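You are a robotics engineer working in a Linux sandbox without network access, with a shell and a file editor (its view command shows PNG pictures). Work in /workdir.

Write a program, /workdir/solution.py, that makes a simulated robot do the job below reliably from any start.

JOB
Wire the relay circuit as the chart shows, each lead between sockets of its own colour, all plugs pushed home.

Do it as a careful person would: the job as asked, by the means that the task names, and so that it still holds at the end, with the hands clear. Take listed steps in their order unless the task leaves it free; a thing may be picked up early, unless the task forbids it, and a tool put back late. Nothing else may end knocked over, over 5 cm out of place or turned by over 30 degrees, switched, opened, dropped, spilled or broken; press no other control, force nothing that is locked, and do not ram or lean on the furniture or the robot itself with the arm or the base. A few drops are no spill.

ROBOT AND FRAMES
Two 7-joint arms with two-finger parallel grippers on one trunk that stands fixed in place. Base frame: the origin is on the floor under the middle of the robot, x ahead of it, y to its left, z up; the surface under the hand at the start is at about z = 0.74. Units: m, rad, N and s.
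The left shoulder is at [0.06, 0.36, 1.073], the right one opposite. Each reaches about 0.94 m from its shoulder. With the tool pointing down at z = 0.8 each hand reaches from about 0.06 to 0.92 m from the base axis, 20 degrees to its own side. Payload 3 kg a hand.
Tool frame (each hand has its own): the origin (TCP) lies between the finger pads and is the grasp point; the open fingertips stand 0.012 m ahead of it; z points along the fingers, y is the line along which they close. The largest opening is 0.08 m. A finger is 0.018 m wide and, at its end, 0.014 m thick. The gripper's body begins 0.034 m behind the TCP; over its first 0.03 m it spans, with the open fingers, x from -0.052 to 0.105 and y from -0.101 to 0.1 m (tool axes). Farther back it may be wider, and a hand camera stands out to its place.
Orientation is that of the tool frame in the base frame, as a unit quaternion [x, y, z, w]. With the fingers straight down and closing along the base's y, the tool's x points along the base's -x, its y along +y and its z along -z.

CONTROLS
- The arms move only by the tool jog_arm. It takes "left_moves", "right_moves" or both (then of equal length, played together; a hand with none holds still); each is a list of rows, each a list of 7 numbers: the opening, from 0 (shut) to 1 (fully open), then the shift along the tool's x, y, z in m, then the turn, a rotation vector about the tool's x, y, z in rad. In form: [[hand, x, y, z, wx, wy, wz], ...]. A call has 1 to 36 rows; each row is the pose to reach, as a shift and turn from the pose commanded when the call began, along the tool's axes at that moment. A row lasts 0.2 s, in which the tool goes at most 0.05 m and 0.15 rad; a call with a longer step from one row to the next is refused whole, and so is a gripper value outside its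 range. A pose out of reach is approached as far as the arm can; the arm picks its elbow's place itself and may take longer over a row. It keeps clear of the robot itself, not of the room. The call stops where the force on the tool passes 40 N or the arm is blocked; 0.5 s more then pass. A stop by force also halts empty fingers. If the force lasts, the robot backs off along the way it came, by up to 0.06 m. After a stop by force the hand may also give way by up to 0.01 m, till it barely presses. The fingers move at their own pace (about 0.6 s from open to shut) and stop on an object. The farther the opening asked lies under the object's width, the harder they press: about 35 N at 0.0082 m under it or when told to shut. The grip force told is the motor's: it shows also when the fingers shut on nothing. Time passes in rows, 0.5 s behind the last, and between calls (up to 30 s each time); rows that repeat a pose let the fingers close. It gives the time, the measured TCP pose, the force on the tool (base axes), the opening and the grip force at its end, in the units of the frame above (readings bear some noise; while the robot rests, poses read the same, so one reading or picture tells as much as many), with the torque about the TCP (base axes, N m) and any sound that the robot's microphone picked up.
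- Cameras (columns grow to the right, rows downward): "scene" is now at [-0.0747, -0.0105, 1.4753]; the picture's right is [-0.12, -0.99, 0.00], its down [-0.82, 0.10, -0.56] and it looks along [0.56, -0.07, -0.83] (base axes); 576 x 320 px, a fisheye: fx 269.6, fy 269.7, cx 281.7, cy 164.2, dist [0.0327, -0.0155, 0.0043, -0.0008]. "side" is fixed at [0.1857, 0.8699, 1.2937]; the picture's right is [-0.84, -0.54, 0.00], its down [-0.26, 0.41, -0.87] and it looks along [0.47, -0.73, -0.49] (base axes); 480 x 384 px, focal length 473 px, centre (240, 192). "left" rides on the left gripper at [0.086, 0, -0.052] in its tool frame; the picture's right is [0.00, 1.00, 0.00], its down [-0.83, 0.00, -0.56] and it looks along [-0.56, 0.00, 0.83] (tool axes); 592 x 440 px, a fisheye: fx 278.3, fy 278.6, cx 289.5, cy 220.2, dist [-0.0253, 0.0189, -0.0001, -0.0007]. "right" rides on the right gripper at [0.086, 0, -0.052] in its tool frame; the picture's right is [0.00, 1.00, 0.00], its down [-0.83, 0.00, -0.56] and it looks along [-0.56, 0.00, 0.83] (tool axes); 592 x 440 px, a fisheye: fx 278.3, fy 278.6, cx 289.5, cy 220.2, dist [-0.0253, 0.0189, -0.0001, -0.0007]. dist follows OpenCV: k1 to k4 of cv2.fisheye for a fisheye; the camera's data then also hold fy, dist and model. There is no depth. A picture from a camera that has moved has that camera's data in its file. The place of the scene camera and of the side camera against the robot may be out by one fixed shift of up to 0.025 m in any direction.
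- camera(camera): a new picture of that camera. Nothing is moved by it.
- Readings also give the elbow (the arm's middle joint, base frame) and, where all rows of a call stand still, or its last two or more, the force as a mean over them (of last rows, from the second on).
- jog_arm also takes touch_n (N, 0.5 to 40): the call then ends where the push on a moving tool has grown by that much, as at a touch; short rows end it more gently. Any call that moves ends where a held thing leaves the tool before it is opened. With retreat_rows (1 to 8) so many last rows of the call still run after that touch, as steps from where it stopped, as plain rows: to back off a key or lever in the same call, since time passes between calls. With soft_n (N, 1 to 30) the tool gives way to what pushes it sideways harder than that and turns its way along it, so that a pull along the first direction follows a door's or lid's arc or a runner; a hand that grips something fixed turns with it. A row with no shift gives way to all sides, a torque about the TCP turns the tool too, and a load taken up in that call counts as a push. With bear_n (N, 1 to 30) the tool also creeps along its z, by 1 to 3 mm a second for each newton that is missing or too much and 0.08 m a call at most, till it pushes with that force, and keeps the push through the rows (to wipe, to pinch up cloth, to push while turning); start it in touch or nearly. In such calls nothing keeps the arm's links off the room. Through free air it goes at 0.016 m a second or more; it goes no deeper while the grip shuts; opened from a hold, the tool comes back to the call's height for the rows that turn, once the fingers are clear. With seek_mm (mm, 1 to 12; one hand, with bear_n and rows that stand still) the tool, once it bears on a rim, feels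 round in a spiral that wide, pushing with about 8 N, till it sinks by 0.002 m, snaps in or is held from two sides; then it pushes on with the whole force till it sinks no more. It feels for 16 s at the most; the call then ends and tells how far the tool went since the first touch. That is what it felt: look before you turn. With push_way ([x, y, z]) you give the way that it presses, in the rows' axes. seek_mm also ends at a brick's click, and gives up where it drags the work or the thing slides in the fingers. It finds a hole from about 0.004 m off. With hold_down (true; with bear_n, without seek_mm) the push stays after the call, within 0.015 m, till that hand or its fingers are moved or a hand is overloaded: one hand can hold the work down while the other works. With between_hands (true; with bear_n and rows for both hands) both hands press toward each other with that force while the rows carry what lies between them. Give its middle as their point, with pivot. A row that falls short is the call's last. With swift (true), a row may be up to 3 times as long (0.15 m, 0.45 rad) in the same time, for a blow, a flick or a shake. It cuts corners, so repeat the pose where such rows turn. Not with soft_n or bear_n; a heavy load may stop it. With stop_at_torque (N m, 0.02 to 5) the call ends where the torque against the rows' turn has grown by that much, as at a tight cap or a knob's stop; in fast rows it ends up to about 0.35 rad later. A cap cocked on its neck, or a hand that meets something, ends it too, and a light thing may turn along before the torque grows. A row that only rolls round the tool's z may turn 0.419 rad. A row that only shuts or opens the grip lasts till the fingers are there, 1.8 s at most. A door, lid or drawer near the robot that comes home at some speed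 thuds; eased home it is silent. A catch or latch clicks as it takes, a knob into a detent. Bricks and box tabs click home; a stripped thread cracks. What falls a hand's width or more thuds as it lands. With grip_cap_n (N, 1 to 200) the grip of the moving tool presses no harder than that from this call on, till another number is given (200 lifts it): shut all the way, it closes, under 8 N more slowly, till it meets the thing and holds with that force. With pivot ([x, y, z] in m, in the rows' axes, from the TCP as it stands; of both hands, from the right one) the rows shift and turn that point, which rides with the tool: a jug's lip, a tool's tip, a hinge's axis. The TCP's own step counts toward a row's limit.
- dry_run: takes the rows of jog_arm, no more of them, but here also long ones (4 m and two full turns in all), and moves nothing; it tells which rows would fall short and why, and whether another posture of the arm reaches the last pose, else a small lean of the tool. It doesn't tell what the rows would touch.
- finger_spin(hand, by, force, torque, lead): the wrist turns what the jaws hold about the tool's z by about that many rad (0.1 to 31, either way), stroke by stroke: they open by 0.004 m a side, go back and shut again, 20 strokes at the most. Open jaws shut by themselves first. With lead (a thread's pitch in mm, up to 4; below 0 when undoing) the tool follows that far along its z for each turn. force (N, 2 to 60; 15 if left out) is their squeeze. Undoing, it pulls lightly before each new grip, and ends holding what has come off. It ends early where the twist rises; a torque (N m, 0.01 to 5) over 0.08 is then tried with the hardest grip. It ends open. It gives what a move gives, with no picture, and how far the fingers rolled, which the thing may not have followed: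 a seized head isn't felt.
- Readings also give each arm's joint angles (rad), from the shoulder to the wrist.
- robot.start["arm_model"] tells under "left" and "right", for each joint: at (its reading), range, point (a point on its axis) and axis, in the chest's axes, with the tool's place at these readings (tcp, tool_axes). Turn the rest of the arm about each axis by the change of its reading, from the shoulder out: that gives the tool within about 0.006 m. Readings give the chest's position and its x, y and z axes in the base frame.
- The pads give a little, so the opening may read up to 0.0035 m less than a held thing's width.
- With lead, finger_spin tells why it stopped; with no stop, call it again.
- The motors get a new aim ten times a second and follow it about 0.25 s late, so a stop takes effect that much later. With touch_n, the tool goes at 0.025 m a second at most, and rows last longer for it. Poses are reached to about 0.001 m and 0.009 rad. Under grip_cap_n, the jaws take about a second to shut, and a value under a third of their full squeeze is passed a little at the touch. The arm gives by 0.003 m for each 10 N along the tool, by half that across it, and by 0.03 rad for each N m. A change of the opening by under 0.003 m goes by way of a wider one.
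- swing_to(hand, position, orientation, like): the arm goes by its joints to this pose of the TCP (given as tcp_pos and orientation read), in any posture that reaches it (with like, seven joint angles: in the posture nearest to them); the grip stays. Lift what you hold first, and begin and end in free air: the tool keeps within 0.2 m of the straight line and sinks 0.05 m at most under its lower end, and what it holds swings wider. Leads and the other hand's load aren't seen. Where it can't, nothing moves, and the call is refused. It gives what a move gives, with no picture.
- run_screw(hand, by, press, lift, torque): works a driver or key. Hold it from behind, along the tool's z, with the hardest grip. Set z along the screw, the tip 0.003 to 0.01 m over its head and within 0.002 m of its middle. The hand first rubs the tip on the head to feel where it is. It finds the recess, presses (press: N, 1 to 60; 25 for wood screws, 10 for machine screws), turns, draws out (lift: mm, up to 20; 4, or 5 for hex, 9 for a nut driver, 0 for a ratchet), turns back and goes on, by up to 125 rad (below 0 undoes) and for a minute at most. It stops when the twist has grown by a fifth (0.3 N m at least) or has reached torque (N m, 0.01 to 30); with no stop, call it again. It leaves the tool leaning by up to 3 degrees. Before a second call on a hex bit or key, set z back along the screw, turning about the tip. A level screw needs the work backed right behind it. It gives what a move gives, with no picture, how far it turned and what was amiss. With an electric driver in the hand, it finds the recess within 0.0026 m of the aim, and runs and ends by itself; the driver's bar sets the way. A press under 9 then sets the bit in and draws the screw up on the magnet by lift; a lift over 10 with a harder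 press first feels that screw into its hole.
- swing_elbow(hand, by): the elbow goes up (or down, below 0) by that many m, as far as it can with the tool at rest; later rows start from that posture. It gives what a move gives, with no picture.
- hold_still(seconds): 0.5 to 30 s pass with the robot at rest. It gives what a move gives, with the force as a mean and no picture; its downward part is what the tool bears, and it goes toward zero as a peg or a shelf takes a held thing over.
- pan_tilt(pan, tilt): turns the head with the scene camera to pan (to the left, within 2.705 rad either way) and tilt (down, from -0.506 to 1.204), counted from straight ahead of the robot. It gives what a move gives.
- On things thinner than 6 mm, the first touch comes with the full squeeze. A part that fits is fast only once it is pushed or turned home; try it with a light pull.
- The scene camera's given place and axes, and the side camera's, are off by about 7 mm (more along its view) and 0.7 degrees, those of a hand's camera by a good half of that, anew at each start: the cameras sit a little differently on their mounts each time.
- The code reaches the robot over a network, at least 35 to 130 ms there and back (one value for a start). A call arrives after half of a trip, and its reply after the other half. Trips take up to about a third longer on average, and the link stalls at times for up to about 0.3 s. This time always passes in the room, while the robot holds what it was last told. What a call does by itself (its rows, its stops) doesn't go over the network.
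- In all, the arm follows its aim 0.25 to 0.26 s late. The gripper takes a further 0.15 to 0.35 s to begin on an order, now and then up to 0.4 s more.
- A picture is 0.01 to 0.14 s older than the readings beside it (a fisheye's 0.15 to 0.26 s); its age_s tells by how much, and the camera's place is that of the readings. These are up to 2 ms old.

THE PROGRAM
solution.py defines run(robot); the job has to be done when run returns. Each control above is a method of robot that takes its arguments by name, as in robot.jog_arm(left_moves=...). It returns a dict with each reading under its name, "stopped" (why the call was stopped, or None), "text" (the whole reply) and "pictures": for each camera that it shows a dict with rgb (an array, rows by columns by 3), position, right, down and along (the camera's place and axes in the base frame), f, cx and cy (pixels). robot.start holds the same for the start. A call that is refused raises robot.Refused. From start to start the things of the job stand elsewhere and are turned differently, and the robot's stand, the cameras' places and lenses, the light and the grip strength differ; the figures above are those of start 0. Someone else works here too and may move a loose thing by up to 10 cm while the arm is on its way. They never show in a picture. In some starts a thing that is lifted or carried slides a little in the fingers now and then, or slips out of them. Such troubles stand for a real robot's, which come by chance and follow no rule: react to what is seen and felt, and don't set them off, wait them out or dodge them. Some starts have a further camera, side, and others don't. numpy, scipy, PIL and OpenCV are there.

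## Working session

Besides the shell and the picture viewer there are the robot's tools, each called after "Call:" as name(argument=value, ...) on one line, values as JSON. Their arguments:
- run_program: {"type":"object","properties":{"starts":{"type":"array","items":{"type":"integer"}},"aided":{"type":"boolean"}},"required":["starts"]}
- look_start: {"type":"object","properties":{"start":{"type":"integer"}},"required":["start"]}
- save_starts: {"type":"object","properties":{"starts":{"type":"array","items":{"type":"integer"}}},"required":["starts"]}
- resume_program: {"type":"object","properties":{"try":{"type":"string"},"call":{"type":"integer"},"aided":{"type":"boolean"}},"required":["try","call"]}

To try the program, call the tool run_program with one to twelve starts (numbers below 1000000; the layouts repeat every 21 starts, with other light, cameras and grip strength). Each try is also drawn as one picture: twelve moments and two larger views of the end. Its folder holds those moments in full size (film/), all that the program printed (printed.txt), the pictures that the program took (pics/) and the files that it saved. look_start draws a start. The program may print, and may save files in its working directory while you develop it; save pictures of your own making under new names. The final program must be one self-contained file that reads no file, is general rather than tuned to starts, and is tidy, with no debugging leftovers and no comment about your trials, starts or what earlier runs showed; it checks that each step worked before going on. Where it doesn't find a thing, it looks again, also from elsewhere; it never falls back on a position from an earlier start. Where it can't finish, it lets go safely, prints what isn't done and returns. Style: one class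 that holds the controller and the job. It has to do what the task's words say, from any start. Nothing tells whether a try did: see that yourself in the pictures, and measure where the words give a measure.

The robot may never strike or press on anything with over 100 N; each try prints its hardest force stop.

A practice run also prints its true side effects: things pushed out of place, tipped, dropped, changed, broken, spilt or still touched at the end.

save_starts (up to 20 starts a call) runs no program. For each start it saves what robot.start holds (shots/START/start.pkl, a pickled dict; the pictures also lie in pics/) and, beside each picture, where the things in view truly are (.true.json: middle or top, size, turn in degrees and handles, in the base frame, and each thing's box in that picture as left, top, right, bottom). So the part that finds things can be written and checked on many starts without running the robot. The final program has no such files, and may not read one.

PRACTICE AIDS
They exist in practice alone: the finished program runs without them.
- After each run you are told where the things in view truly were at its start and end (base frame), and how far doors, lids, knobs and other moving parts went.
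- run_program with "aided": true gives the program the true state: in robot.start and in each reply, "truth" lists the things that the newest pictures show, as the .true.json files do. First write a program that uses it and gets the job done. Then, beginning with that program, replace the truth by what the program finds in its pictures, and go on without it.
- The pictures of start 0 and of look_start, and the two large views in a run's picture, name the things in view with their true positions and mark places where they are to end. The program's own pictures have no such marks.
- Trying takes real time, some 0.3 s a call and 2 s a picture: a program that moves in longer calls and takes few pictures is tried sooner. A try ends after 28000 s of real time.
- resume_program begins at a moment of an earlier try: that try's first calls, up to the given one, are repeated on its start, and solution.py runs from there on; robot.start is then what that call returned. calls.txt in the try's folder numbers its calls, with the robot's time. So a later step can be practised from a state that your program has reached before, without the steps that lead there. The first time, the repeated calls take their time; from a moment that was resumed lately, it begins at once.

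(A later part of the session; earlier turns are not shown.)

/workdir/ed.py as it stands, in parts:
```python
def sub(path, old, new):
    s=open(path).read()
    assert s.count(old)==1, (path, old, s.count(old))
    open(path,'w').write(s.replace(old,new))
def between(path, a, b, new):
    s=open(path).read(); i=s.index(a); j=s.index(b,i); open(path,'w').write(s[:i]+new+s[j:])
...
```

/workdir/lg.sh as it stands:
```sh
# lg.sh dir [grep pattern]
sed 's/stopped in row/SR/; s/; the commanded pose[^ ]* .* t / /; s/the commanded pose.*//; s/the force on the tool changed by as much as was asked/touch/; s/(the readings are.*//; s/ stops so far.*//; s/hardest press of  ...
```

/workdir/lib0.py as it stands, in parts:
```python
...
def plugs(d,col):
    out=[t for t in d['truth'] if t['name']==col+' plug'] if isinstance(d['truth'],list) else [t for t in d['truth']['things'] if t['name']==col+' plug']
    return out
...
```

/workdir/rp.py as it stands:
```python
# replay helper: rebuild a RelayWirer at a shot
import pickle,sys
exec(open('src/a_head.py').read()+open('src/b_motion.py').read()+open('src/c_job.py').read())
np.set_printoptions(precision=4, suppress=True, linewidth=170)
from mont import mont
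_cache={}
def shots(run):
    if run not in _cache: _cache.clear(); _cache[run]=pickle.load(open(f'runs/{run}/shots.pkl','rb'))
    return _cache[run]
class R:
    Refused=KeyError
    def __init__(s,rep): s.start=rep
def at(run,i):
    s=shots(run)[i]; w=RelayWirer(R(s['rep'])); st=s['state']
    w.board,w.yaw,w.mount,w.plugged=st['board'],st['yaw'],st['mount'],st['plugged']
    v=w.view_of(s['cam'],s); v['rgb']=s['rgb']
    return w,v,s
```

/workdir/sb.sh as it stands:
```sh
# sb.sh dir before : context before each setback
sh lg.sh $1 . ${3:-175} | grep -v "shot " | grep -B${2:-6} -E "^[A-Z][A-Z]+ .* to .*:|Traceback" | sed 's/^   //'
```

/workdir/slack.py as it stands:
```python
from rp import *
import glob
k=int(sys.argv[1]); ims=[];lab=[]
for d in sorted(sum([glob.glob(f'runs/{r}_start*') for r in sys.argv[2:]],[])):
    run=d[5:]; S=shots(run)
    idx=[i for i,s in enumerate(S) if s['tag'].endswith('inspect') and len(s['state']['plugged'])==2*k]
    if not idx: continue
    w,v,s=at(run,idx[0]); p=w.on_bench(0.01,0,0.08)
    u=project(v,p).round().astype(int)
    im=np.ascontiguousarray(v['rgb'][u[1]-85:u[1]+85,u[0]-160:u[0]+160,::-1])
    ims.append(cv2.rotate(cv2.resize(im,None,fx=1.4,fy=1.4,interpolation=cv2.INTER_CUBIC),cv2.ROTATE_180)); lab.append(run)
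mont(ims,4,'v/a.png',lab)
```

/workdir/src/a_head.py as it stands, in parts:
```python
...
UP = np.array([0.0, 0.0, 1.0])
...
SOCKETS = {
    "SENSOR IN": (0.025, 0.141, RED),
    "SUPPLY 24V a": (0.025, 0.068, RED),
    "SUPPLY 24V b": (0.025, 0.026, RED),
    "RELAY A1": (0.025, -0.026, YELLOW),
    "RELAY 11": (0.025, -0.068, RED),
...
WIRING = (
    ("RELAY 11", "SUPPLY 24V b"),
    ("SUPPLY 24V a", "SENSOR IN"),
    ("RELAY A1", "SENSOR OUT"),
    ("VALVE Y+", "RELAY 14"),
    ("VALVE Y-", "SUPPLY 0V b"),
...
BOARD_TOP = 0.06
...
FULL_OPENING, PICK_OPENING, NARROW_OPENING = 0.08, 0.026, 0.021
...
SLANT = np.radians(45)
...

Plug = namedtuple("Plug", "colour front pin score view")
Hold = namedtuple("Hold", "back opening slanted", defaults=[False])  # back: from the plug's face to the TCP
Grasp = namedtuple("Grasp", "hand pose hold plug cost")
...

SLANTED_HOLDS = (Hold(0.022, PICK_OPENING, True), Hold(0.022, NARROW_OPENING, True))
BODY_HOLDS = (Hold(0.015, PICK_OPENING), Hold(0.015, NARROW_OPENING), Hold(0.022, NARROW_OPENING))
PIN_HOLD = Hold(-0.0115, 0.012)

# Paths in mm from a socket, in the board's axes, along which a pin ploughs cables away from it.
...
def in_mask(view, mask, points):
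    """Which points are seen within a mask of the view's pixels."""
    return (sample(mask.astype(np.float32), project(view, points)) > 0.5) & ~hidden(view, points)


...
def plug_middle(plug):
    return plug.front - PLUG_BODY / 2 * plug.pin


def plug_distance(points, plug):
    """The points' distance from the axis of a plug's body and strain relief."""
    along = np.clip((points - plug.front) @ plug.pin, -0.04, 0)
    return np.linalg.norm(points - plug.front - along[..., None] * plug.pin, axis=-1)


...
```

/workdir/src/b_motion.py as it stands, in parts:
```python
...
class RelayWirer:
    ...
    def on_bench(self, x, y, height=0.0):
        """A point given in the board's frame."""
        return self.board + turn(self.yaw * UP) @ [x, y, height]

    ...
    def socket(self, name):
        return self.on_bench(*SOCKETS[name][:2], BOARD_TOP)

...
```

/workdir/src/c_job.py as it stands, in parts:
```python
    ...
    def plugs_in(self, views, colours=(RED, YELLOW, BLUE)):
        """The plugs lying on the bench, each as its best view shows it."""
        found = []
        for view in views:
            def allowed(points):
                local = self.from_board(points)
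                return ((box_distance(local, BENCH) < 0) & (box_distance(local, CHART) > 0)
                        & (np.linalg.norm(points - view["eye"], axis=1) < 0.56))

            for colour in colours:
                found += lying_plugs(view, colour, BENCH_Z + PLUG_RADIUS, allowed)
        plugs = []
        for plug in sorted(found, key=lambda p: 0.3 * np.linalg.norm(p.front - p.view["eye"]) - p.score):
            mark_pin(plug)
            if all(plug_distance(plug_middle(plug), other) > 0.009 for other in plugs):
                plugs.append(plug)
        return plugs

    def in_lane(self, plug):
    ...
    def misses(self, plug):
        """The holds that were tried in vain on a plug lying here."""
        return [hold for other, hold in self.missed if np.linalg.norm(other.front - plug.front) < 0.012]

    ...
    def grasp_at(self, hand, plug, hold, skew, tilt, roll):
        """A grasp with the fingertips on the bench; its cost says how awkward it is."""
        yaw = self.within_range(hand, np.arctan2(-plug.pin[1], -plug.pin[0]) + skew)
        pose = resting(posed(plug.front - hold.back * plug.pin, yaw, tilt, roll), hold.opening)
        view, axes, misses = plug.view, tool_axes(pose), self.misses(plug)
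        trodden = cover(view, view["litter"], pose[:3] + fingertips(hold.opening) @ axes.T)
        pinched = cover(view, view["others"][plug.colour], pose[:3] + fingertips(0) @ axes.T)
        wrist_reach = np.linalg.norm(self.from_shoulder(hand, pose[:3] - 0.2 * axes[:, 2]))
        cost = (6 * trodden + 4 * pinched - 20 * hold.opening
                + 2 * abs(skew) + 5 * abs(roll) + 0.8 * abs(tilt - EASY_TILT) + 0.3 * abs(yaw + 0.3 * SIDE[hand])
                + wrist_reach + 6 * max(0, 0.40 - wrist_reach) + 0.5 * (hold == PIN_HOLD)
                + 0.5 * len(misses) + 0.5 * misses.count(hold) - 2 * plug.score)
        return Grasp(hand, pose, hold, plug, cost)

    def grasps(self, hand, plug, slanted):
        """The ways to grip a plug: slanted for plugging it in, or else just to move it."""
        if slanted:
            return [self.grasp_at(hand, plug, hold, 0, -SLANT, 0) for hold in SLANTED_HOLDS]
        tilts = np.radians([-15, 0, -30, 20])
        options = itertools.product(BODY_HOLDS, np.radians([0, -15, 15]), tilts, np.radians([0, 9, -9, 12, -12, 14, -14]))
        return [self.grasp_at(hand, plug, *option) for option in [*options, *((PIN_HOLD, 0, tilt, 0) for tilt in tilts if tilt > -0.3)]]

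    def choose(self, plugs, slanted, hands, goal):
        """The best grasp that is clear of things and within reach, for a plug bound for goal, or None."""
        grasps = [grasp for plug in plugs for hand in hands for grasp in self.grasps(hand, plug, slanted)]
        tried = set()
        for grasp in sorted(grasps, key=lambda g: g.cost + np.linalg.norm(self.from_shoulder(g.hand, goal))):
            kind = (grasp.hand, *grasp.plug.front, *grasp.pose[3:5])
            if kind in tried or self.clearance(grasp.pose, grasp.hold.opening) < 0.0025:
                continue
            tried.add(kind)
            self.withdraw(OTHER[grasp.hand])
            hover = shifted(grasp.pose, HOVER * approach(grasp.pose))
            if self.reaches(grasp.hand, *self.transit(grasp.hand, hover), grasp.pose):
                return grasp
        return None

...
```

View /workdir/v/a.png

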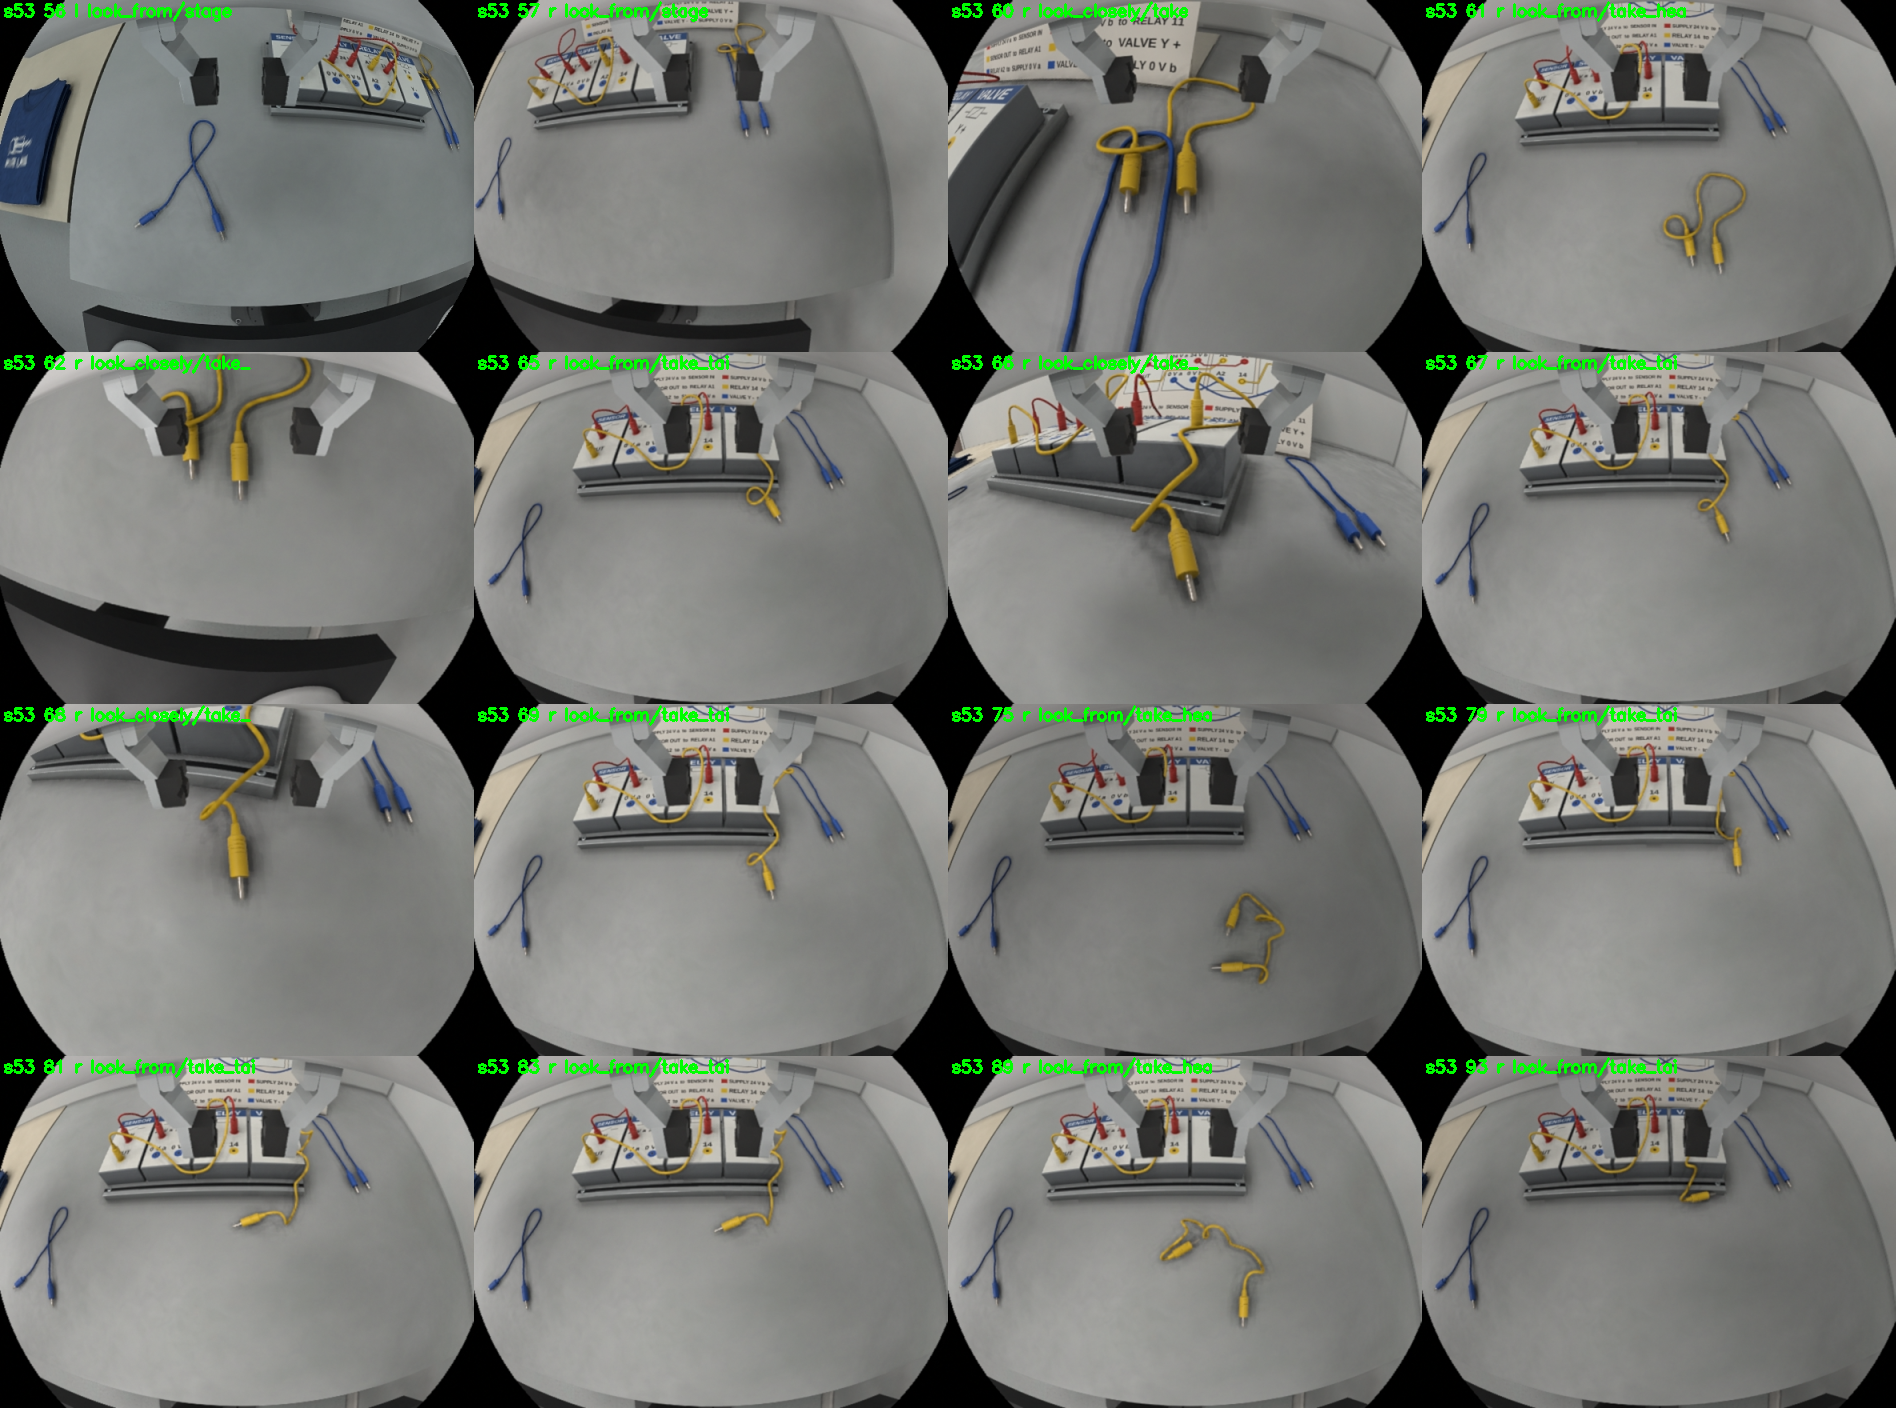

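```bash
cd /workdir && for s in 42 54 56 48; do echo == $s; sh sb.sh runs/017_start$s 5 170; done
```

```text
== 42
[499] plug_in t=958.7 L3 [0.6142, 0.1374, 0.8533] F[0.5, -0.6, -0.4] op11.6 elb0.11 q[1.3, 0.8, -0.8, 0.2, -0.6]  
[500] sweep t=960.0 L3 [0.6137, 0.137, 0.8379] F[0.2, -0.2, 0.7] op11.6 elb0.1 q[1.4, 0.9, -0.9, 0.0, -0.6]  
[501] sweep t=960.9 L36 [0.6126, 0.1369, 0.8379] F[-0.1, -0.1, 0.8] op11.6 elb0.09 q[1.4, 0.9, -0.9, 0.1, -0.6]   left hand out of reach, approached as far as the arm 
[502] sweep t=962.5 L5 [0.6142, 0.136, 0.867] F[0.7, 0.6, 0.4] op11.6 elb0.11 q[1.4, 0.9, -0.9, 0.0, -0.5]  
[503] push_home t=963.7 L3 [0.6131, 0.1379, 0.8455] F[-0.3, 0.4, 0.4] op11.6 elb0.1 q[1.4, 0.9, -0.9, 0.1, -0.6]   left hand out of reach, approached as far as the arm
RELAY A2 to SUPPLY 0V a: the left hand didn't get through: out of reach
== 54
[92] look_from t=174.6 R5 [0.5697, -0.0943, 1.0113] F[-0.24, -0.3, -0.42] op21.1 elb-0.33 q[0.2, 0.1, 0.1, 0.9, 1.0]  
FIT [0.0152 0.     0.0179] 57.49189820257575 21
[95] look_from t=177.2 R6 [0.6518, -0.0548, 1.0106] F[0.11, 0.12, -0.21] op21.1 elb-0.3 q[0.2, 0.6, 0.1, 0.6, 1.4]  
FIT [0.0158 0.     0.0169] 58.891381322022326 27
[98] swing t=181.6 R0 [0.5201, -0.3302, 1.04] F[-0.2, 0.0, -1.4] op21.1 elb-0.36 q[0.1, -0.1, -0.0, 0.0, 1.3]  
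RELAY 11 to SUPPLY 24V b: the plug sits badly in the fingers
--
[149] pick t=275.8 L1 [0.5367, 0.4782, 0.7774] F[0.2, 0.8, 0.2] op21.2 elb0.38 q[-0.0, 0.5, -0.2, 0.1, 0.7]  
[150] shove t=277.5 L6 [0.4857, 0.4583, 0.7775] F[-0.15, 0.05, 0.18] op0.0 elb0.38 q[-0.1, 0.4, -0.1, 0.2, 0.2]  
[151] lower t=279.5 L7 [0.4857, 0.4588, 0.7546] F[-0.8, -0.1, -0.6] op0.0 elb0.39 q[-0.1, 0.4, -0.1, 0.2, 0.2]  
[152] shove t=282.4 L12 [0.5423, 0.4683, 0.7538] F[-0.1, 0.7, 0.0] op0.0 elb0.38 q[-0.1, 0.5, -0.1, 0.2, 0.3]  
[153] shove t=283.4 L2 [0.5402, 0.468, 0.8046] F[0.1, 0.0, -0.1] op0.0 elb0.38 q[-0.0, 0.4, -0.2, 0.2, 0.4]  
SUPPLY 24V a to SENSOR IN: the fingers met something above the bench
== 56
[72] pick t=129.1 R3 [0.5685, -0.1303, 0.7788] F[0.3, -0.3, 0.8] op25.8 elb-0.31 q[0.1, 0.6, 0.3, -0.1, 0.8]  
[73] lower t=131.1 R7 [0.5678, -0.1285, 0.7546] F[-0.4, 0.3, -0.5] op25.8 elb-0.31 q[0.1, 0.7, 0.3, -0.1, 0.7]  
[74] grip t=132.2 R1 [0.568, -0.1284, 0.7551] F[0.21, 0.29, 0.21] op11.7 elb-0.31 q[0.1, 0.7, 0.3, -0.1, 0.7]  
[75] pick t=133.4 R3 [0.5681, -0.1303, 0.8145] F[0.4, -1.0, 0.3] op11.8 elb-0.32 q[0.1, 0.6, 0.3, -0.0, 0.8]  
[76] lay_out t=135.3 R11 [0.5674, -0.1283, 1.0271] F[-0.7, -0.4, 2.4] op0.0 elb-0.32 q[0.1, 0.2, 0.3, 0.0, 1.2] SR 7: the held thing left the tool; 
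RELAY 11 to SUPPLY 24V b: a plug slipped out of the right hand
--
[332] pick t=593.0 R3 [0.479, -0.1549, 0.7804] F[0.0, -0.7, -0.4] op25.6 elb-0.31 q[0.1, 0.7, 0.3, 0.1, 1.3]  
[333] lower t=596.1 R14 [0.4798, -0.1542, 0.755] F[-0.2, 0.7, -0.6] op25.6 elb-0.3 q[0.1, 0.8, 0.2, 0.0, 1.3] SR 13: touch; 
[334] grip t=597.2 R1 [0.4798, -0.1542, 0.755] F[-0.11, -0.09, 0.33] op12.0 elb-0.3 q[0.1, 0.8, 0.2, 0.0, 1.3]  
[335] pick t=598.4 R3 [0.4782, -0.1546, 0.8155] F[0.4, 0.8, 0.8] op12.0 elb-0.31 q[0.1, 0.6, 0.3, 0.1, 1.4]  
[336] plug_in t=601.0 R17 [0.6061, -0.1262, 0.9096] F[0.8, -0.1, 0.4] op0.0 elb-0.31 q[0.2, 0.4, 0.2, -0.1, 0.9] SR 11: the held thing left the tool; 
VALVE Y+ to RELAY 14: a plug slipped out of the right hand
== 48
[155] pick t=303.8 R3 [0.3893, -0.1407, 0.7777] F[0.3, 0.2, 0.0] op25.7 elb-0.27 q[0.3, 0.6, 0.2, 0.1, 1.2]  
[156] settle t=304.5 R1 [0.3891, -0.1401, 0.7794] F[0.2, 1.3, 0.3] op25.7 elb-0.27 q[0.3, 0.6, 0.2, 0.1, 1.2]  
[157] lower t=307.1 R13 [0.3908, -0.1397, 0.755] F[-0.9, 0.1, 0.9] op25.7 elb-0.27 q[0.3, 0.6, 0.2, 0.1, 1.2] SR 10: touch; 
[158] grip t=308.4 R1 [0.3908, -0.1397, 0.755] F[-0.1, -0.19, 0.26] op11.6 elb-0.27 q[0.3, 0.6, 0.2, 0.1, 1.2]  
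[159] pick t=309.6 R3 [0.391, -0.1392, 0.816] F[-0.1, 0.3, -0.2] op0.0 elb-0.28 q[0.3, 0.5, 0.2, 0.1, 1.3]  
SUPPLY 24V a to SENSOR IN: a plug slipped out of the right hand
--
[375] look_from t=706.5 L5 [0.5698, 0.0407, 1.0109] F[-0.09, 0.17, -0.04] op20.7 elb0.32 q[0.2, 0.2, 0.2, 0.9, 0.9]  
FIT [0.0076 0.     0.0157] 49.507195276930936 21
[378] look_from t=709.3 L6 [0.6513, 0.0042, 1.0113] F[0.52, -0.11, 0.31] op20.7 elb0.29 q[0.2, 0.6, 0.2, 0.6, 1.4]  
FIT [0.0069 0.     0.0158] 49.34844488305345 27
[381] swing t=713.8 L0 [0.5198, 0.3206, 1.0399] F[-0.1, -0.7, -0.1] op20.7 elb0.35 q[0.1, -0.1, -0.0, 0.0, 1.3]  
VALVE Y+ to RELAY 14: the plug sits badly in the fingers
```

```bash
cd /workdir && python3 ls.py 017; grep -c sweep runs/017_start*/log.txt; python3 slack.py 5 017
```

```text
017 100 cols: start tail lean along below opening z fz
heads 52 [[37.2, 40.8, 45.5], [20.6, 22.3, 23.8], [5.3, 7.0, 8.3], [11.7, 12.0, 12.3], [14.9, 15.1, 15.2], [-0.1, 0.1, 0.4]]
tails 48 [[44.0, 45.8, 51.0], [17.2, 20.2, 22.4], [7.1, 7.9, 8.9], [11.7, 11.9, 12.1], [14.9, 15.0, 15.2], [-0.1, 0.1, 0.3]]
[[42.0, 1.0, 52.3, 17.2, 8.4, 11.8, 15.0, 0.4], [42.0, 1.0, 51.3, 18.3, 8.3, 12.0, 15.0, 0.1], [45.0, 1.0, 51.4, 17.8, 6.3, 11.9, 14.9, 0.2], [45.0, 1.0, 51.1, 20.7, 7.0, 11.7, 15.1, -0.0], [53.0, 0.0, 30.0, 21.4, 3.0, 12.1, 15.1, 0.1], [53.0, 0.0, 29.2, 24.2, 2.2, 12.2, 15.0, 0.2], [53.0, 0.0, 28.8, 23.3, 2.7, 12.3, 15.1, -0.4], [53.0, 0.0, 27.9, 23.0, 2.7, 12.4, 15.0, 0.2], [54.0, 1.0, 58.9, 22.3, 6.3, 12.1, 15.2, -0.1], [54.0, 0.0, 36.4, 24.0, 5.3, 12.2, 15.1, -0.2]]
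runs/017_start42/log.txt:3
runs/017_start45/log.txt:0
runs/017_start48/log.txt:3
runs/017_start53/log.txt:3
runs/017_start54/log.txt:3
runs/017_start56/log.txt:3
runs/017_start60/log.txt:3
runs/017_start62/log.txt:0
```

View /workdir/v/a.png

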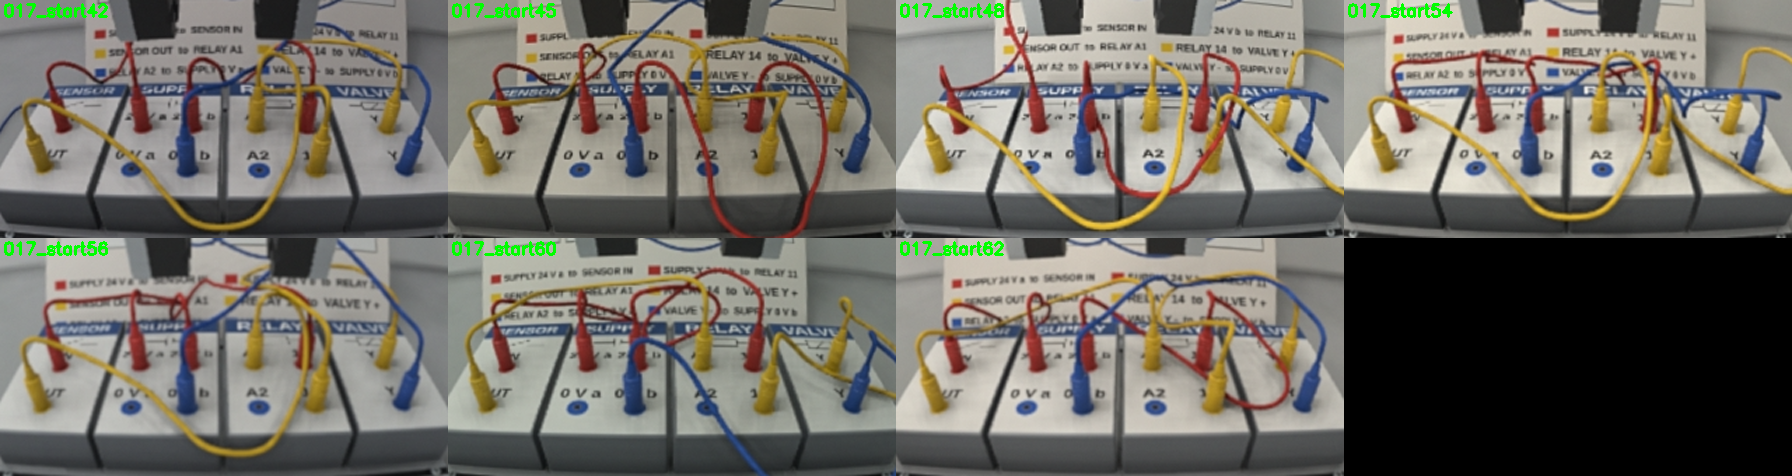

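```bash
cd /workdir && for s in 42 48 53 54 56 60; do echo == $s; sh lg.sh runs/017_start$s "sweep|DEPTH|CONN" 150 | grep -B2 -A4 sweep | head -12 | sed 's/^   //'; done
```

```text
== 42
DEPTH [0.0002 0.0006 0.0002] snap
DEPTH [-0.0007 -0.0003  0.0169] None
[500] sweep t=960.0 L3 [0.6137, 0.137, 0.8379] F[0.2, -0.2, 0.7] op11.6 elb0.1 q[1.4, 0.9, -0.9, 0.0, -0.6]  
[501] sweep t=960.9 L36 [0.6126, 0.1369, 0.8379] F[-0.1, -0.1, 0.8] op11.6 elb0.09 q[1.4, 0.9, -0.9, 0.1, -0.6]   left hand out of reach, approache
[502] sweep t=962.5 L5 [0.6142, 0.136, 0.867] F[0.7, 0.6, 0.4] op11.6 elb0.11 q[1.4, 0.9, -0.9, 0.0, -0.5]  
DEPTH [-0.0003  0.001   0.0003] snap
CONNECTED 12
== 48
DEPTH [-0.0002 -0.0003 -0.0003] snap
DEPTH [ 0.0017 -0.0007  0.0037] None
[116] sweep t=227.0 R3 [0.6628, -0.0536, 0.839] F[-0.3, -0.5, -0.3] op12.1 elb-0.1 q[1.2, 0.9, -0.6, 0.5, -0.3]  
[117] sweep t=234.8 R36 [0.6343, -0.0847, 0.8392] F[1.0, 0.7, -0.1] op12.1 elb-0.12 q[1.2, 0.8, -0.6, 0.5, -0.4]  
[118] sweep t=240.1 R24 [0.6624, -0.0537, 0.8391] F[0.5, -0.9, -0.2] op12.1 elb-0.11 q[1.2, 0.9, -0.6, 0.6, -0.3]  
DEPTH [0.0014 0.0004 0.0002] snap
CONNECTED 2
DEPTH [-0.0006 -0.0001 -0.0014] snap
DEPTH [-0.0005  0.0002  0.0002] snap
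== 53
DEPTH [ 0.001  -0.0002 -0.0002] snap
DEPTH [0.0011 0.0011 0.0033] None
[755] sweep t=1506.0 R3 [0.6652, -0.2196, 0.8407] F[0.3, 0.0, -0.8] op12.4 elb-0.1 q[1.3, 1.0, -1.0, 1.7, 0.4]  
[756] sweep t=1513.9 R36 [0.6392, -0.2514, 0.8404] F[1.1, -0.2, -0.9] op12.3 elb-0.11 q[1.4, 0.9, -1.0, 1.8, 0.4]  
[757] sweep t=1519.3 R24 [0.6667, -0.2211, 0.8403] F[-0.6, 0.4, -0.8] op12.3 elb-0.09 q[1.3, 1.0, -1.0, 1.7, 0.4]  
DEPTH [ 0.0012 -0.0003 -0.    ] snap
== 54
DEPTH [ 0.0002 -0.0004 -0.0016] snap
DEPTH [-0.0026 -0.0007  0.0022] None
[573] sweep t=1062.7 L3 [0.6121, 0.1402, 0.8388] F[-0.5, 0.3, -0.5] op12.1 elb0.2 q[0.8, 0.6, -0.2, 0.8, -0.4]  
[574] sweep t=1070.5 L36 [0.5855, 0.1086, 0.8405] F[-0.2, -0.3, -0.7] op12.1 elb0.18 q[1.0, 0.6, -0.3, 0.9, -0.4]  
[575] sweep t=1075.9 L24 [0.6118, 0.1378, 0.8396] F[-0.1, -0.5, 0.5] op12.1 elb0.2 q[0.8, 0.6, -0.2, 0.8, -0.4]  
DEPTH [-0.0005 -0.0005  0.0004] snap
CONNECTED 12
== 56
CONNECTED 10
DEPTH [0.     0.0015 0.0013] None
[556] sweep t=1004.5 R3 [0.7155, -0.0071, 0.8404] F[0.3, 0.2, 0.2] op12.3 elb-0.2 q[0.7, 0.8, -0.3, -1.2, 0.2]  
[557] sweep t=1012.4 R36 [0.6885, -0.032, 0.8389] F[-0.1, 0.5, 0.2] op12.3 elb-0.2 q[0.7, 0.7, -0.4, -1.3, 0.1]  
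[558] sweep t=1018.4 R27 [0.7145, -0.0054, 0.84] F[0.3, 0.3, -0.1] op12.3 elb-0.2 q[0.7, 0.8, -0.3, -1.2, 0.2]  
DEPTH [-0.0004  0.0002 -0.0002] snap
DEPTH [ 0.0001  0.0006 -0.0002] snap
CONNECTED 12
== 60
CONNECTED 8
DEPTH [-0.0002  0.0008  0.002 ] None
[418] sweep t=808.3 R3 [0.6641, -0.123, 0.84] F[-0.3, 0.4, 1.6] op12.1 elb-0.13 q[1.2, 0.8, -0.8, -0.1, -0.4]  
[419] sweep t=816.8 R36 [0.6365, -0.1466, 0.8398] F[0.7, -0.1, 0.8] op12.1 elb-0.13 q[1.2, 0.8, -0.8, -0.1, -0.5]  
[420] sweep t=823.0 R27 [0.6634, -0.1214, 0.8379] F[-0.4, -0.4, -0.6] op12.1 elb-0.13 q[1.2, 0.9, -0.8, -0.1, -0.4]  
DEPTH [-0.0011 -0.0002 -0.0005] snap
DEPTH [ 0.     -0.0001 -0.0004] snap
CONNECTED 10
DEPTH [-0.0001 -0.0003 -0.0008] snap
```

```bash
cd /workdir && ls runs/017_start42; cat rp.py; cat slack2.py; grep -n -A8 "def staging" old/v4/c_job.py old/v3/c_job.py; python3 -c "
import json;print(open('runs/017_start42/calls.txt').read()[:300])"
```

```text
calls.txt
film
film.png
log.txt
pics
printed.txt
shots.pkl
solution.py
# replay helper: rebuild a RelayWirer at a shot
import pickle,sys
exec(open('src/a_head.py').read()+open('src/b_motion.py').read()+open('src/c_job.py').read())
np.set_printoptions(precision=4, suppress=True, linewidth=170)
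from mont import mont
_cache={}
def shots(run):
    if run not in _cache: _cache.clear(); _cache[run]=pickle.load(open(f'runs/{run}/shots.pkl','rb'))
    return _cache[run]
class R:
    Refused=KeyError
    def __init__(s,rep): s.start=rep
def at(run,i):
    s=shots(run)[i]; w=RelayWirer(R(s['rep'])); st=s['state']
    w.board,w.yaw,w.mount,w.plugged=st['board'],st['yaw'],st['mount'],st['plugged']
    v=w.view_of(s['cam'],s); v['rgb']=s['rgb']
    return w,v,s
from rp import *
import glob,re
order=[n for e in WIRING for n in e]
rows=[]
for d in sorted(sum([glob.glob(f'runs/{r}_start*') for r in sys.argv[1:]],[])):
    run=d[5:]; S=shots(run); log=open(d+'/log.txt').read()
    var=re.search(r'DRAPE (\d)',log); var=var[1] if var else '0'
    out=[]; prev=None
    for k in range(1,6):
        idx=[i for i,s in enumerate(S) if s['tag'] in('look_from/inspect','look_from/wire') and len(s['state']['plugged'])==2*k]
        if not idx: break
        hands=[[h for h in SIDE if s['state']['held'][h] is not None] for s in S[:idx[0]] if s['tag'].startswith('measure_grip') and len(s['state']['plugged'])>=2*k-2]
        hh=[s for s in S[:idx[0]] if s['tag'].startswith('measure_grip') and len(s['state']['plugged'])==2*k-2][-1]['cam'][0]
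        w,v,s=at(run,idx[0]); v['screens']=[]; c=SOCKETS[WIRING[k-1][0]][2]
        g=np.array([w.on_bench(x,y,BOARD_TOP) for x in np.arange(-0.10,-0.004,0.001) for y in np.arange(-0.2,0.12,0.001)])
        far=np.min([np.linalg.norm(g-w.socket(n),axis=1) for n in SOCKETS],axis=0)>0.012
        a=np.array([in_mask(v,v['masks'][cc],g[far]).sum() for cc in range(3)])
        out.append(f"{hh}{hands[-1][0][0]}:{a[c]-(prev[c] if prev is not None else 0):4d}"); prev=a
    print(run.ljust(12),'V'+var,' | '.join(out))
old/v4/c_job.py:238:    def staging(name):
old/v4/c_job.py-239-        """Where across the lane the two plugs of a lead for this socket are laid."""
old/v4/c_job.py-240-        y = SOCKETS[name][1]
old/v4/c_job.py-241-        return np.clip(y + 0.02 * np.sign(y), -0.145, 0.145), y - 0.14 * np.sign(y)
old/v4/c_job.py-242-
old/v4/c_job.py-243-    def stage(self, name):
old/v4/c_job.py-244-        """Clears the lane and lays a lead of a socket's colour out in it."""
old/v4/c_job.py-245-        colour = SOCKETS[name][2]
old/v4/c_job.py-246-        for _ in range(6):
--
old/v3/c_job.py:238:    def staging(name):
old/v3/c_job.py-239-        """Where across the lane the two plugs of a lead for this socket are laid."""
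old/v3/c_job.py-240-        y = SOCKETS[name][1]
old/v3/c_job.py-241-        return np.clip(y + 0.02 * np.sign(y), -0.145, 0.145), y - 0.14 * np.sign(y)
old/v3/c_job.py-242-
old/v3/c_job.py-243-    def stage(self, name):
old/v3/c_job.py-244-        """Clears the lane and lays a lead of a socket's colour out in it."""
old/v3/c_job.py-245-        colour = SOCKETS[name][2]
old/v3/c_job.py-246-        for _ in range(6):
1 2.0 s jog_arm
2 4.6 s jog_arm
3 4.8 s camera
4 7.7 s jog_arm
5 7.9 s camera
6 11.3 s jog_arm
7 11.5 s camera
8 14.8 s jog_arm
9 14.9 s camera
10 17.2 s jog_arm
11 20.6 s jog_arm
12 20.7 s camera
13 23.6 s jog_arm
14 23.7 s camera
15 27.3 s jog_arm
16 27.4 s camera
17 30.6 s jog_arm
18 30.8 s camer
```

```bash
cd /workdir && cat > side.py <<'EOF'
from rp import *
import glob,re
rows=[]
for d in sorted(sum([glob.glob(f'runs/{r}_start*') for r in sys.argv[1:]],[])):
    run=d[5:]; S=shots(run)
    out=[]; prev=None
    for k in range(1,6):
        idx=[i for i,s in enumerate(S) if s['tag'] in('look_from/inspect','look_from/wire') and len(s['state']['plugged'])==2*k]
        if not idx: break
        c=SOCKETS[WIRING[k-1][0]][2]
        picks=[i for i,s in enumerate(S[:idx[0]]) if s['tag']=='look_closely/take' and len(s['state']['plugged'])==2*k-2]
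        side='?'
        if picks:
            w,v,s=at(run,picks[-1]); pl=w.plugs_in([v],[c]); tcp=np.array(s['rep'][s['cam']+'_tcp_pos'])
            pl.sort(key=lambda p:np.linalg.norm((plug_middle(p)-tcp)[:2]))
            if len(pl)>1 and np.linalg.norm(pl[0].front-pl[1].front)<0.06:
                side='L' if (pl[1].front-pl[0].front)@np.cross(UP,-pl[0].pin)>0 else 'R'
        w,v,s=at(run,idx[0]); v['screens']=[]
        g=np.array([w.on_bench(x,y,BOARD_TOP) for x in np.arange(-0.10,-0.004,0.001) for y in np.arange(-0.2,0.12,0.001)])
        far=np.min([np.linalg.norm(g-w.socket(n),axis=1) for n in SOCKETS],axis=0)>0.012
        a=np.array([in_mask(v,v['masks'][cc],g[far]).sum() for cc in range(3)])
        val=a[c]-(prev[c] if prev is not None else 0)
        out.append(f"{side}:{val:4d}"); prev=a; rows.append((run[:3],k,side,val))
    print(run.ljust(12),' | '.join(out))
pickle.dump(rows,open('side.pkl','wb'))
EOF
python3 side.py 013 016 017
```

```text
013_start0   L:   0 | L:   0 | ?:1122 | L: 136 | L: 314
013_start1   L:   0 | R:   0 | ?:-176 | R: 475 | L: 324
013_start14  L:   0 | R:   0 | ?:   0 | L: 149 | L: 319
013_start19  L:   0 | R:   0 | ?:   0 | L: 141 | R:1948
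013_start2   R: 408 | ?:-408 | R:   0 | ?: 147 | L: 324
013_start3   R:1109 | L:  -4 | L:  19 | L:-193 | ?: 307
013_start4   ?:   0 | R:   0 | R:1157 | ?: 168 | R:1849
013_start5   R:  34 | L: -34 | R:1136 | L: 543 | R:1826
013_start6   ?:  88 | R: -88 | L:   0 | R: 470 | R:1955
013_start8   L: 360 | L:-360 | L:   0 | ?: 478 | L: 321
016_start28  R:   0 | L:   0 | R:   0 | L: 147 | L: 305
016_start30  L:   0 | R:   0 | R:1133 | L: 244 | L: 306
016_start31  L:   0 | R:   0 | R:   0 | L: 140 | R:   3
016_start32  L:   0 | L:   0 | R:   0
016_start33  R: 627 | L:  24 | L:-202 | ?: 144 | R:1963
016_start34  R: 370 | L:-370 | L:   0 | R: 686 | R: 554
016_start35  L:   0 | R:   0 | ?:   0 | R:1012 | L: 312
016_start36  L:   0 | L:   0 | ?:   0 | L: 148 | L: 312
016_start37  L:   0 | L:   0 | L:   0 | R: 414 | R: 306
016_start38  R:   0 | R:   0 | R: 805 | R: 595 | R:1675
016_start39  L: 534 | R:  -7
016_start41  ?:   0 | R:1046 | L:   0 | R: 472 | ?:1883
017_start42  L:   0 | L:   0 | ?:1114 | L: 173 | R: 308
017_start45  R:1095 | L:   4 | L:  -1 | L:-152 | ?: 314
017_start48  R: 625 | ?: -11 | L: 994 | R: 901 | R: 212
017_start53  L:   0 | L:   0 | R:1131
017_start54  L:   0 | R:   0 | R: 906 | R: 832 | R: 304
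017_start56  R:   0 | R:   0 | ?: 695 | ?: 573 | ?: 311
017_start60  L:   0 | R:   0 | L:   0 | ?: 506 | ?:1399
017_start62  L: 462 | R:  -6 | L:   0 | L: 161 | R: 306
```

```bash
cd /workdir && mkdir -p old/v5 && cp src/*.py old/v5/ && cat > x.py <<'EOF'
from ed import *
sub(A,'''Plug = namedtuple("Plug", "colour front pin score view")
''','''Plug = namedtuple("Plug", "colour front pin score view bend", defaults=[1])
''')
sub(A,'''SLANTED_HOLDS = (Hold(0.022, PICK_OPENING, True), Hold(0.022, NARROW_OPENING, True))
BODY_HOLDS = (Hold(0.015, PICK_OPENING), Hold(0.015, NARROW_OPENING), Hold(0.022, NARROW_OPENING))
PIN_HOLD = Hold(-0.0115, 0.012)
''','''SLANTED_HOLDS = (Hold(0.023, PICK_OPENING, True), Hold(0.023, NARROW_OPENING, True))
REAR_HOLD, PIN_HOLD = Hold(0.023, NARROW_OPENING), Hold(-0.0115, 0.012)
CARRYING_HOLDS = (Hold(0.015, PICK_OPENING), Hold(0.015, NARROW_OPENING), REAR_HOLD, PIN_HOLD)
''')
sub(A,'''def plug_distance(points, plug):''','''def bend_of(plug, plugs):
    """The way a lead bends from this plug to its partner, seen from the pin: 1 to the left, -1 to the right."""
    gaps = [other.front - plug.front for other in plugs if other.colour == plug.colour and other is not plug]
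    gap = min(gaps, key=np.linalg.norm, default=UP)
    return -1 if np.linalg.norm(gap) < 0.2 and gap @ np.cross(plug.pin, UP) < 0 else 1


def plug_distance(points, plug):''')
sub(C,'''                plugs.append(plug)
        return plugs
''','''                plugs.append(plug)
        return [plug._replace(bend=bend_of(plug, plugs)) for plug in plugs]
''')
sub(C,'''                + 0.5 * len(misses) + 0.5 * misses.count(hold) - 2 * plug.score)''','''                + 0.5 * len(misses) + 0.5 * misses.count(hold) - 2 * plug.score - 0.1 * plug.bend)''')
between(C,'    def grasps(self, hand, plug, slanted):','        tried = set()','''    def grasps(self, hand, plug, hold):
        """The ways to set the hand on a plug for a hold."""
        if hold.slanted:
            angles = [(0, -SLANT, 0)]
        elif hold == PIN_HOLD:
            angles = np.radians([(0, tilt, 0) for tilt in (-15, 0, 20)])
        else:
            angles = np.radians(list(itertools.product((0, -15, 15), (-15, 0, -30, 20), (0, 9, -9, 12, -12, 14, -14))))
        return [self.grasp_at(hand, plug, hold, *option) for option in angles]

    def choose(self, plugs, holds, hands, goal):
        """The best grasp that is clear of things and within reach, for a plug bound for goal, or None."""
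        grasps = [grasp for option in itertools.product(hands, plugs, holds) for grasp in self.grasps(*option)]
''')
EOF
cat ed.py; python3 x.py; sed -n 75,135p src/c_job.py
```

```text
def sub(path, old, new):
    s=open(path).read()
    assert s.count(old)==1, (path, old, s.count(old))
    open(path,'w').write(s.replace(old,new))
def between(path, a, b, new):
    s=open(path).read(); i=s.index(a); j=s.index(b,i); open(path,'w').write(s[:i]+new+s[j:])
A,B,C='src/a_head.py','src/b_motion.py','src/c_job.py'
        pose = resting(posed(plug.front - hold.back * plug.pin, yaw, tilt, roll), hold.opening)
        view, axes, misses = plug.view, tool_axes(pose), self.misses(plug)
        trodden = cover(view, view["litter"], pose[:3] + fingertips(hold.opening) @ axes.T)
        pinched = cover(view, view["others"][plug.colour], pose[:3] + fingertips(0) @ axes.T)
        wrist_reach = np.linalg.norm(self.from_shoulder(hand, pose[:3] - 0.2 * axes[:, 2]))
        cost = (6 * trodden + 4 * pinched - 20 * hold.opening
                + 2 * abs(skew) + 5 * abs(roll) + 0.8 * abs(tilt - EASY_TILT) + 0.3 * abs(yaw + 0.3 * SIDE[hand])
                + wrist_reach + 6 * max(0, 0.40 - wrist_reach) + 0.5 * (hold == PIN_HOLD)
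                + 0.5 * len(misses) + 0.5 * misses.count(hold) - 2 * plug.score - 0.1 * plug.bend)
        return Grasp(hand, pose, hold, plug, cost)

    def grasps(self, hand, plug, hold):
        """The ways to set the hand on a plug for a hold."""
        if hold.slanted:
            angles = [(0, -SLANT, 0)]
        elif hold == PIN_HOLD:
            angles = np.radians([(0, tilt, 0) for tilt in (-15, 0, 20)])
        else:
            angles = np.radians(list(itertools.product((0, -15, 15), (-15, 0, -30, 20), (0, 9, -9, 12, -12, 14, -14))))
        return [self.grasp_at(hand, plug, hold, *option) for option in angles]

    def choose(self, plugs, holds, hands, goal):
        """The best grasp that is clear of things and within reach, for a plug bound for goal, or None."""
        grasps = [grasp for option in itertools.product(hands, plugs, holds) for grasp in self.grasps(*option)]
        tried = set()
        for grasp in sorted(grasps, key=lambda g: g.cost + np.linalg.norm(self.from_shoulder(g.hand, goal))):
            kind = (grasp.hand, *grasp.plug.front, *grasp.pose[3:5])
            if kind in tried or self.clearance(grasp.pose, grasp.hold.opening) < 0.0025:
                continue
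            tried.add(kind)
            self.withdraw(OTHER[grasp.hand])
            hover = shifted(grasp.pose, HOVER * approach(grasp.pose))
            if self.reaches(grasp.hand, *self.transit(grasp.hand, hover), grasp.pose):
                return grasp
        return None

    def look_closely(self, grasp):
        """Hovers over a grasp and plans it anew from a close view, following a plug that has moved."""
        hand = grasp.hand
        for _ in range(3):
            self.opening[hand] = 0.05
            self.go(hand, *self.transit(hand, shifted(grasp.pose, HOVER * approach(grasp.pose))), rest=2)
            view = self.look(hand)
            gap, plug = min(((np.linalg.norm(plug.front - grasp.plug.front), plug)
                             for plug in self.plugs_in([view], [grasp.plug.colour])),
                            key=lambda pair: pair[0], default=(np.inf, None))
            if gap > 0.12:
                break
            front, pin, _ = fit_plug([view], plug.colour, plug.front, plug.pin, UP,
                                     np.array([0.004, 0.004, 0.001, 0.2, 0.05]))
            plug = plug._replace(front=front, pin=unit(pin * (1, 1, 0)))
            grasp = self.choose([plug], grasp.hold.slanted, [hand], front)
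            if grasp is None:
                break
            if gap < 0.02:
                return grasp
        raise Setback("a plug can't be gripped where it was seen")

    def pick(self, grasp):
        """Grips a lying plug and lifts it a little. Returns the hand."""
        hand = grasp.hand
```

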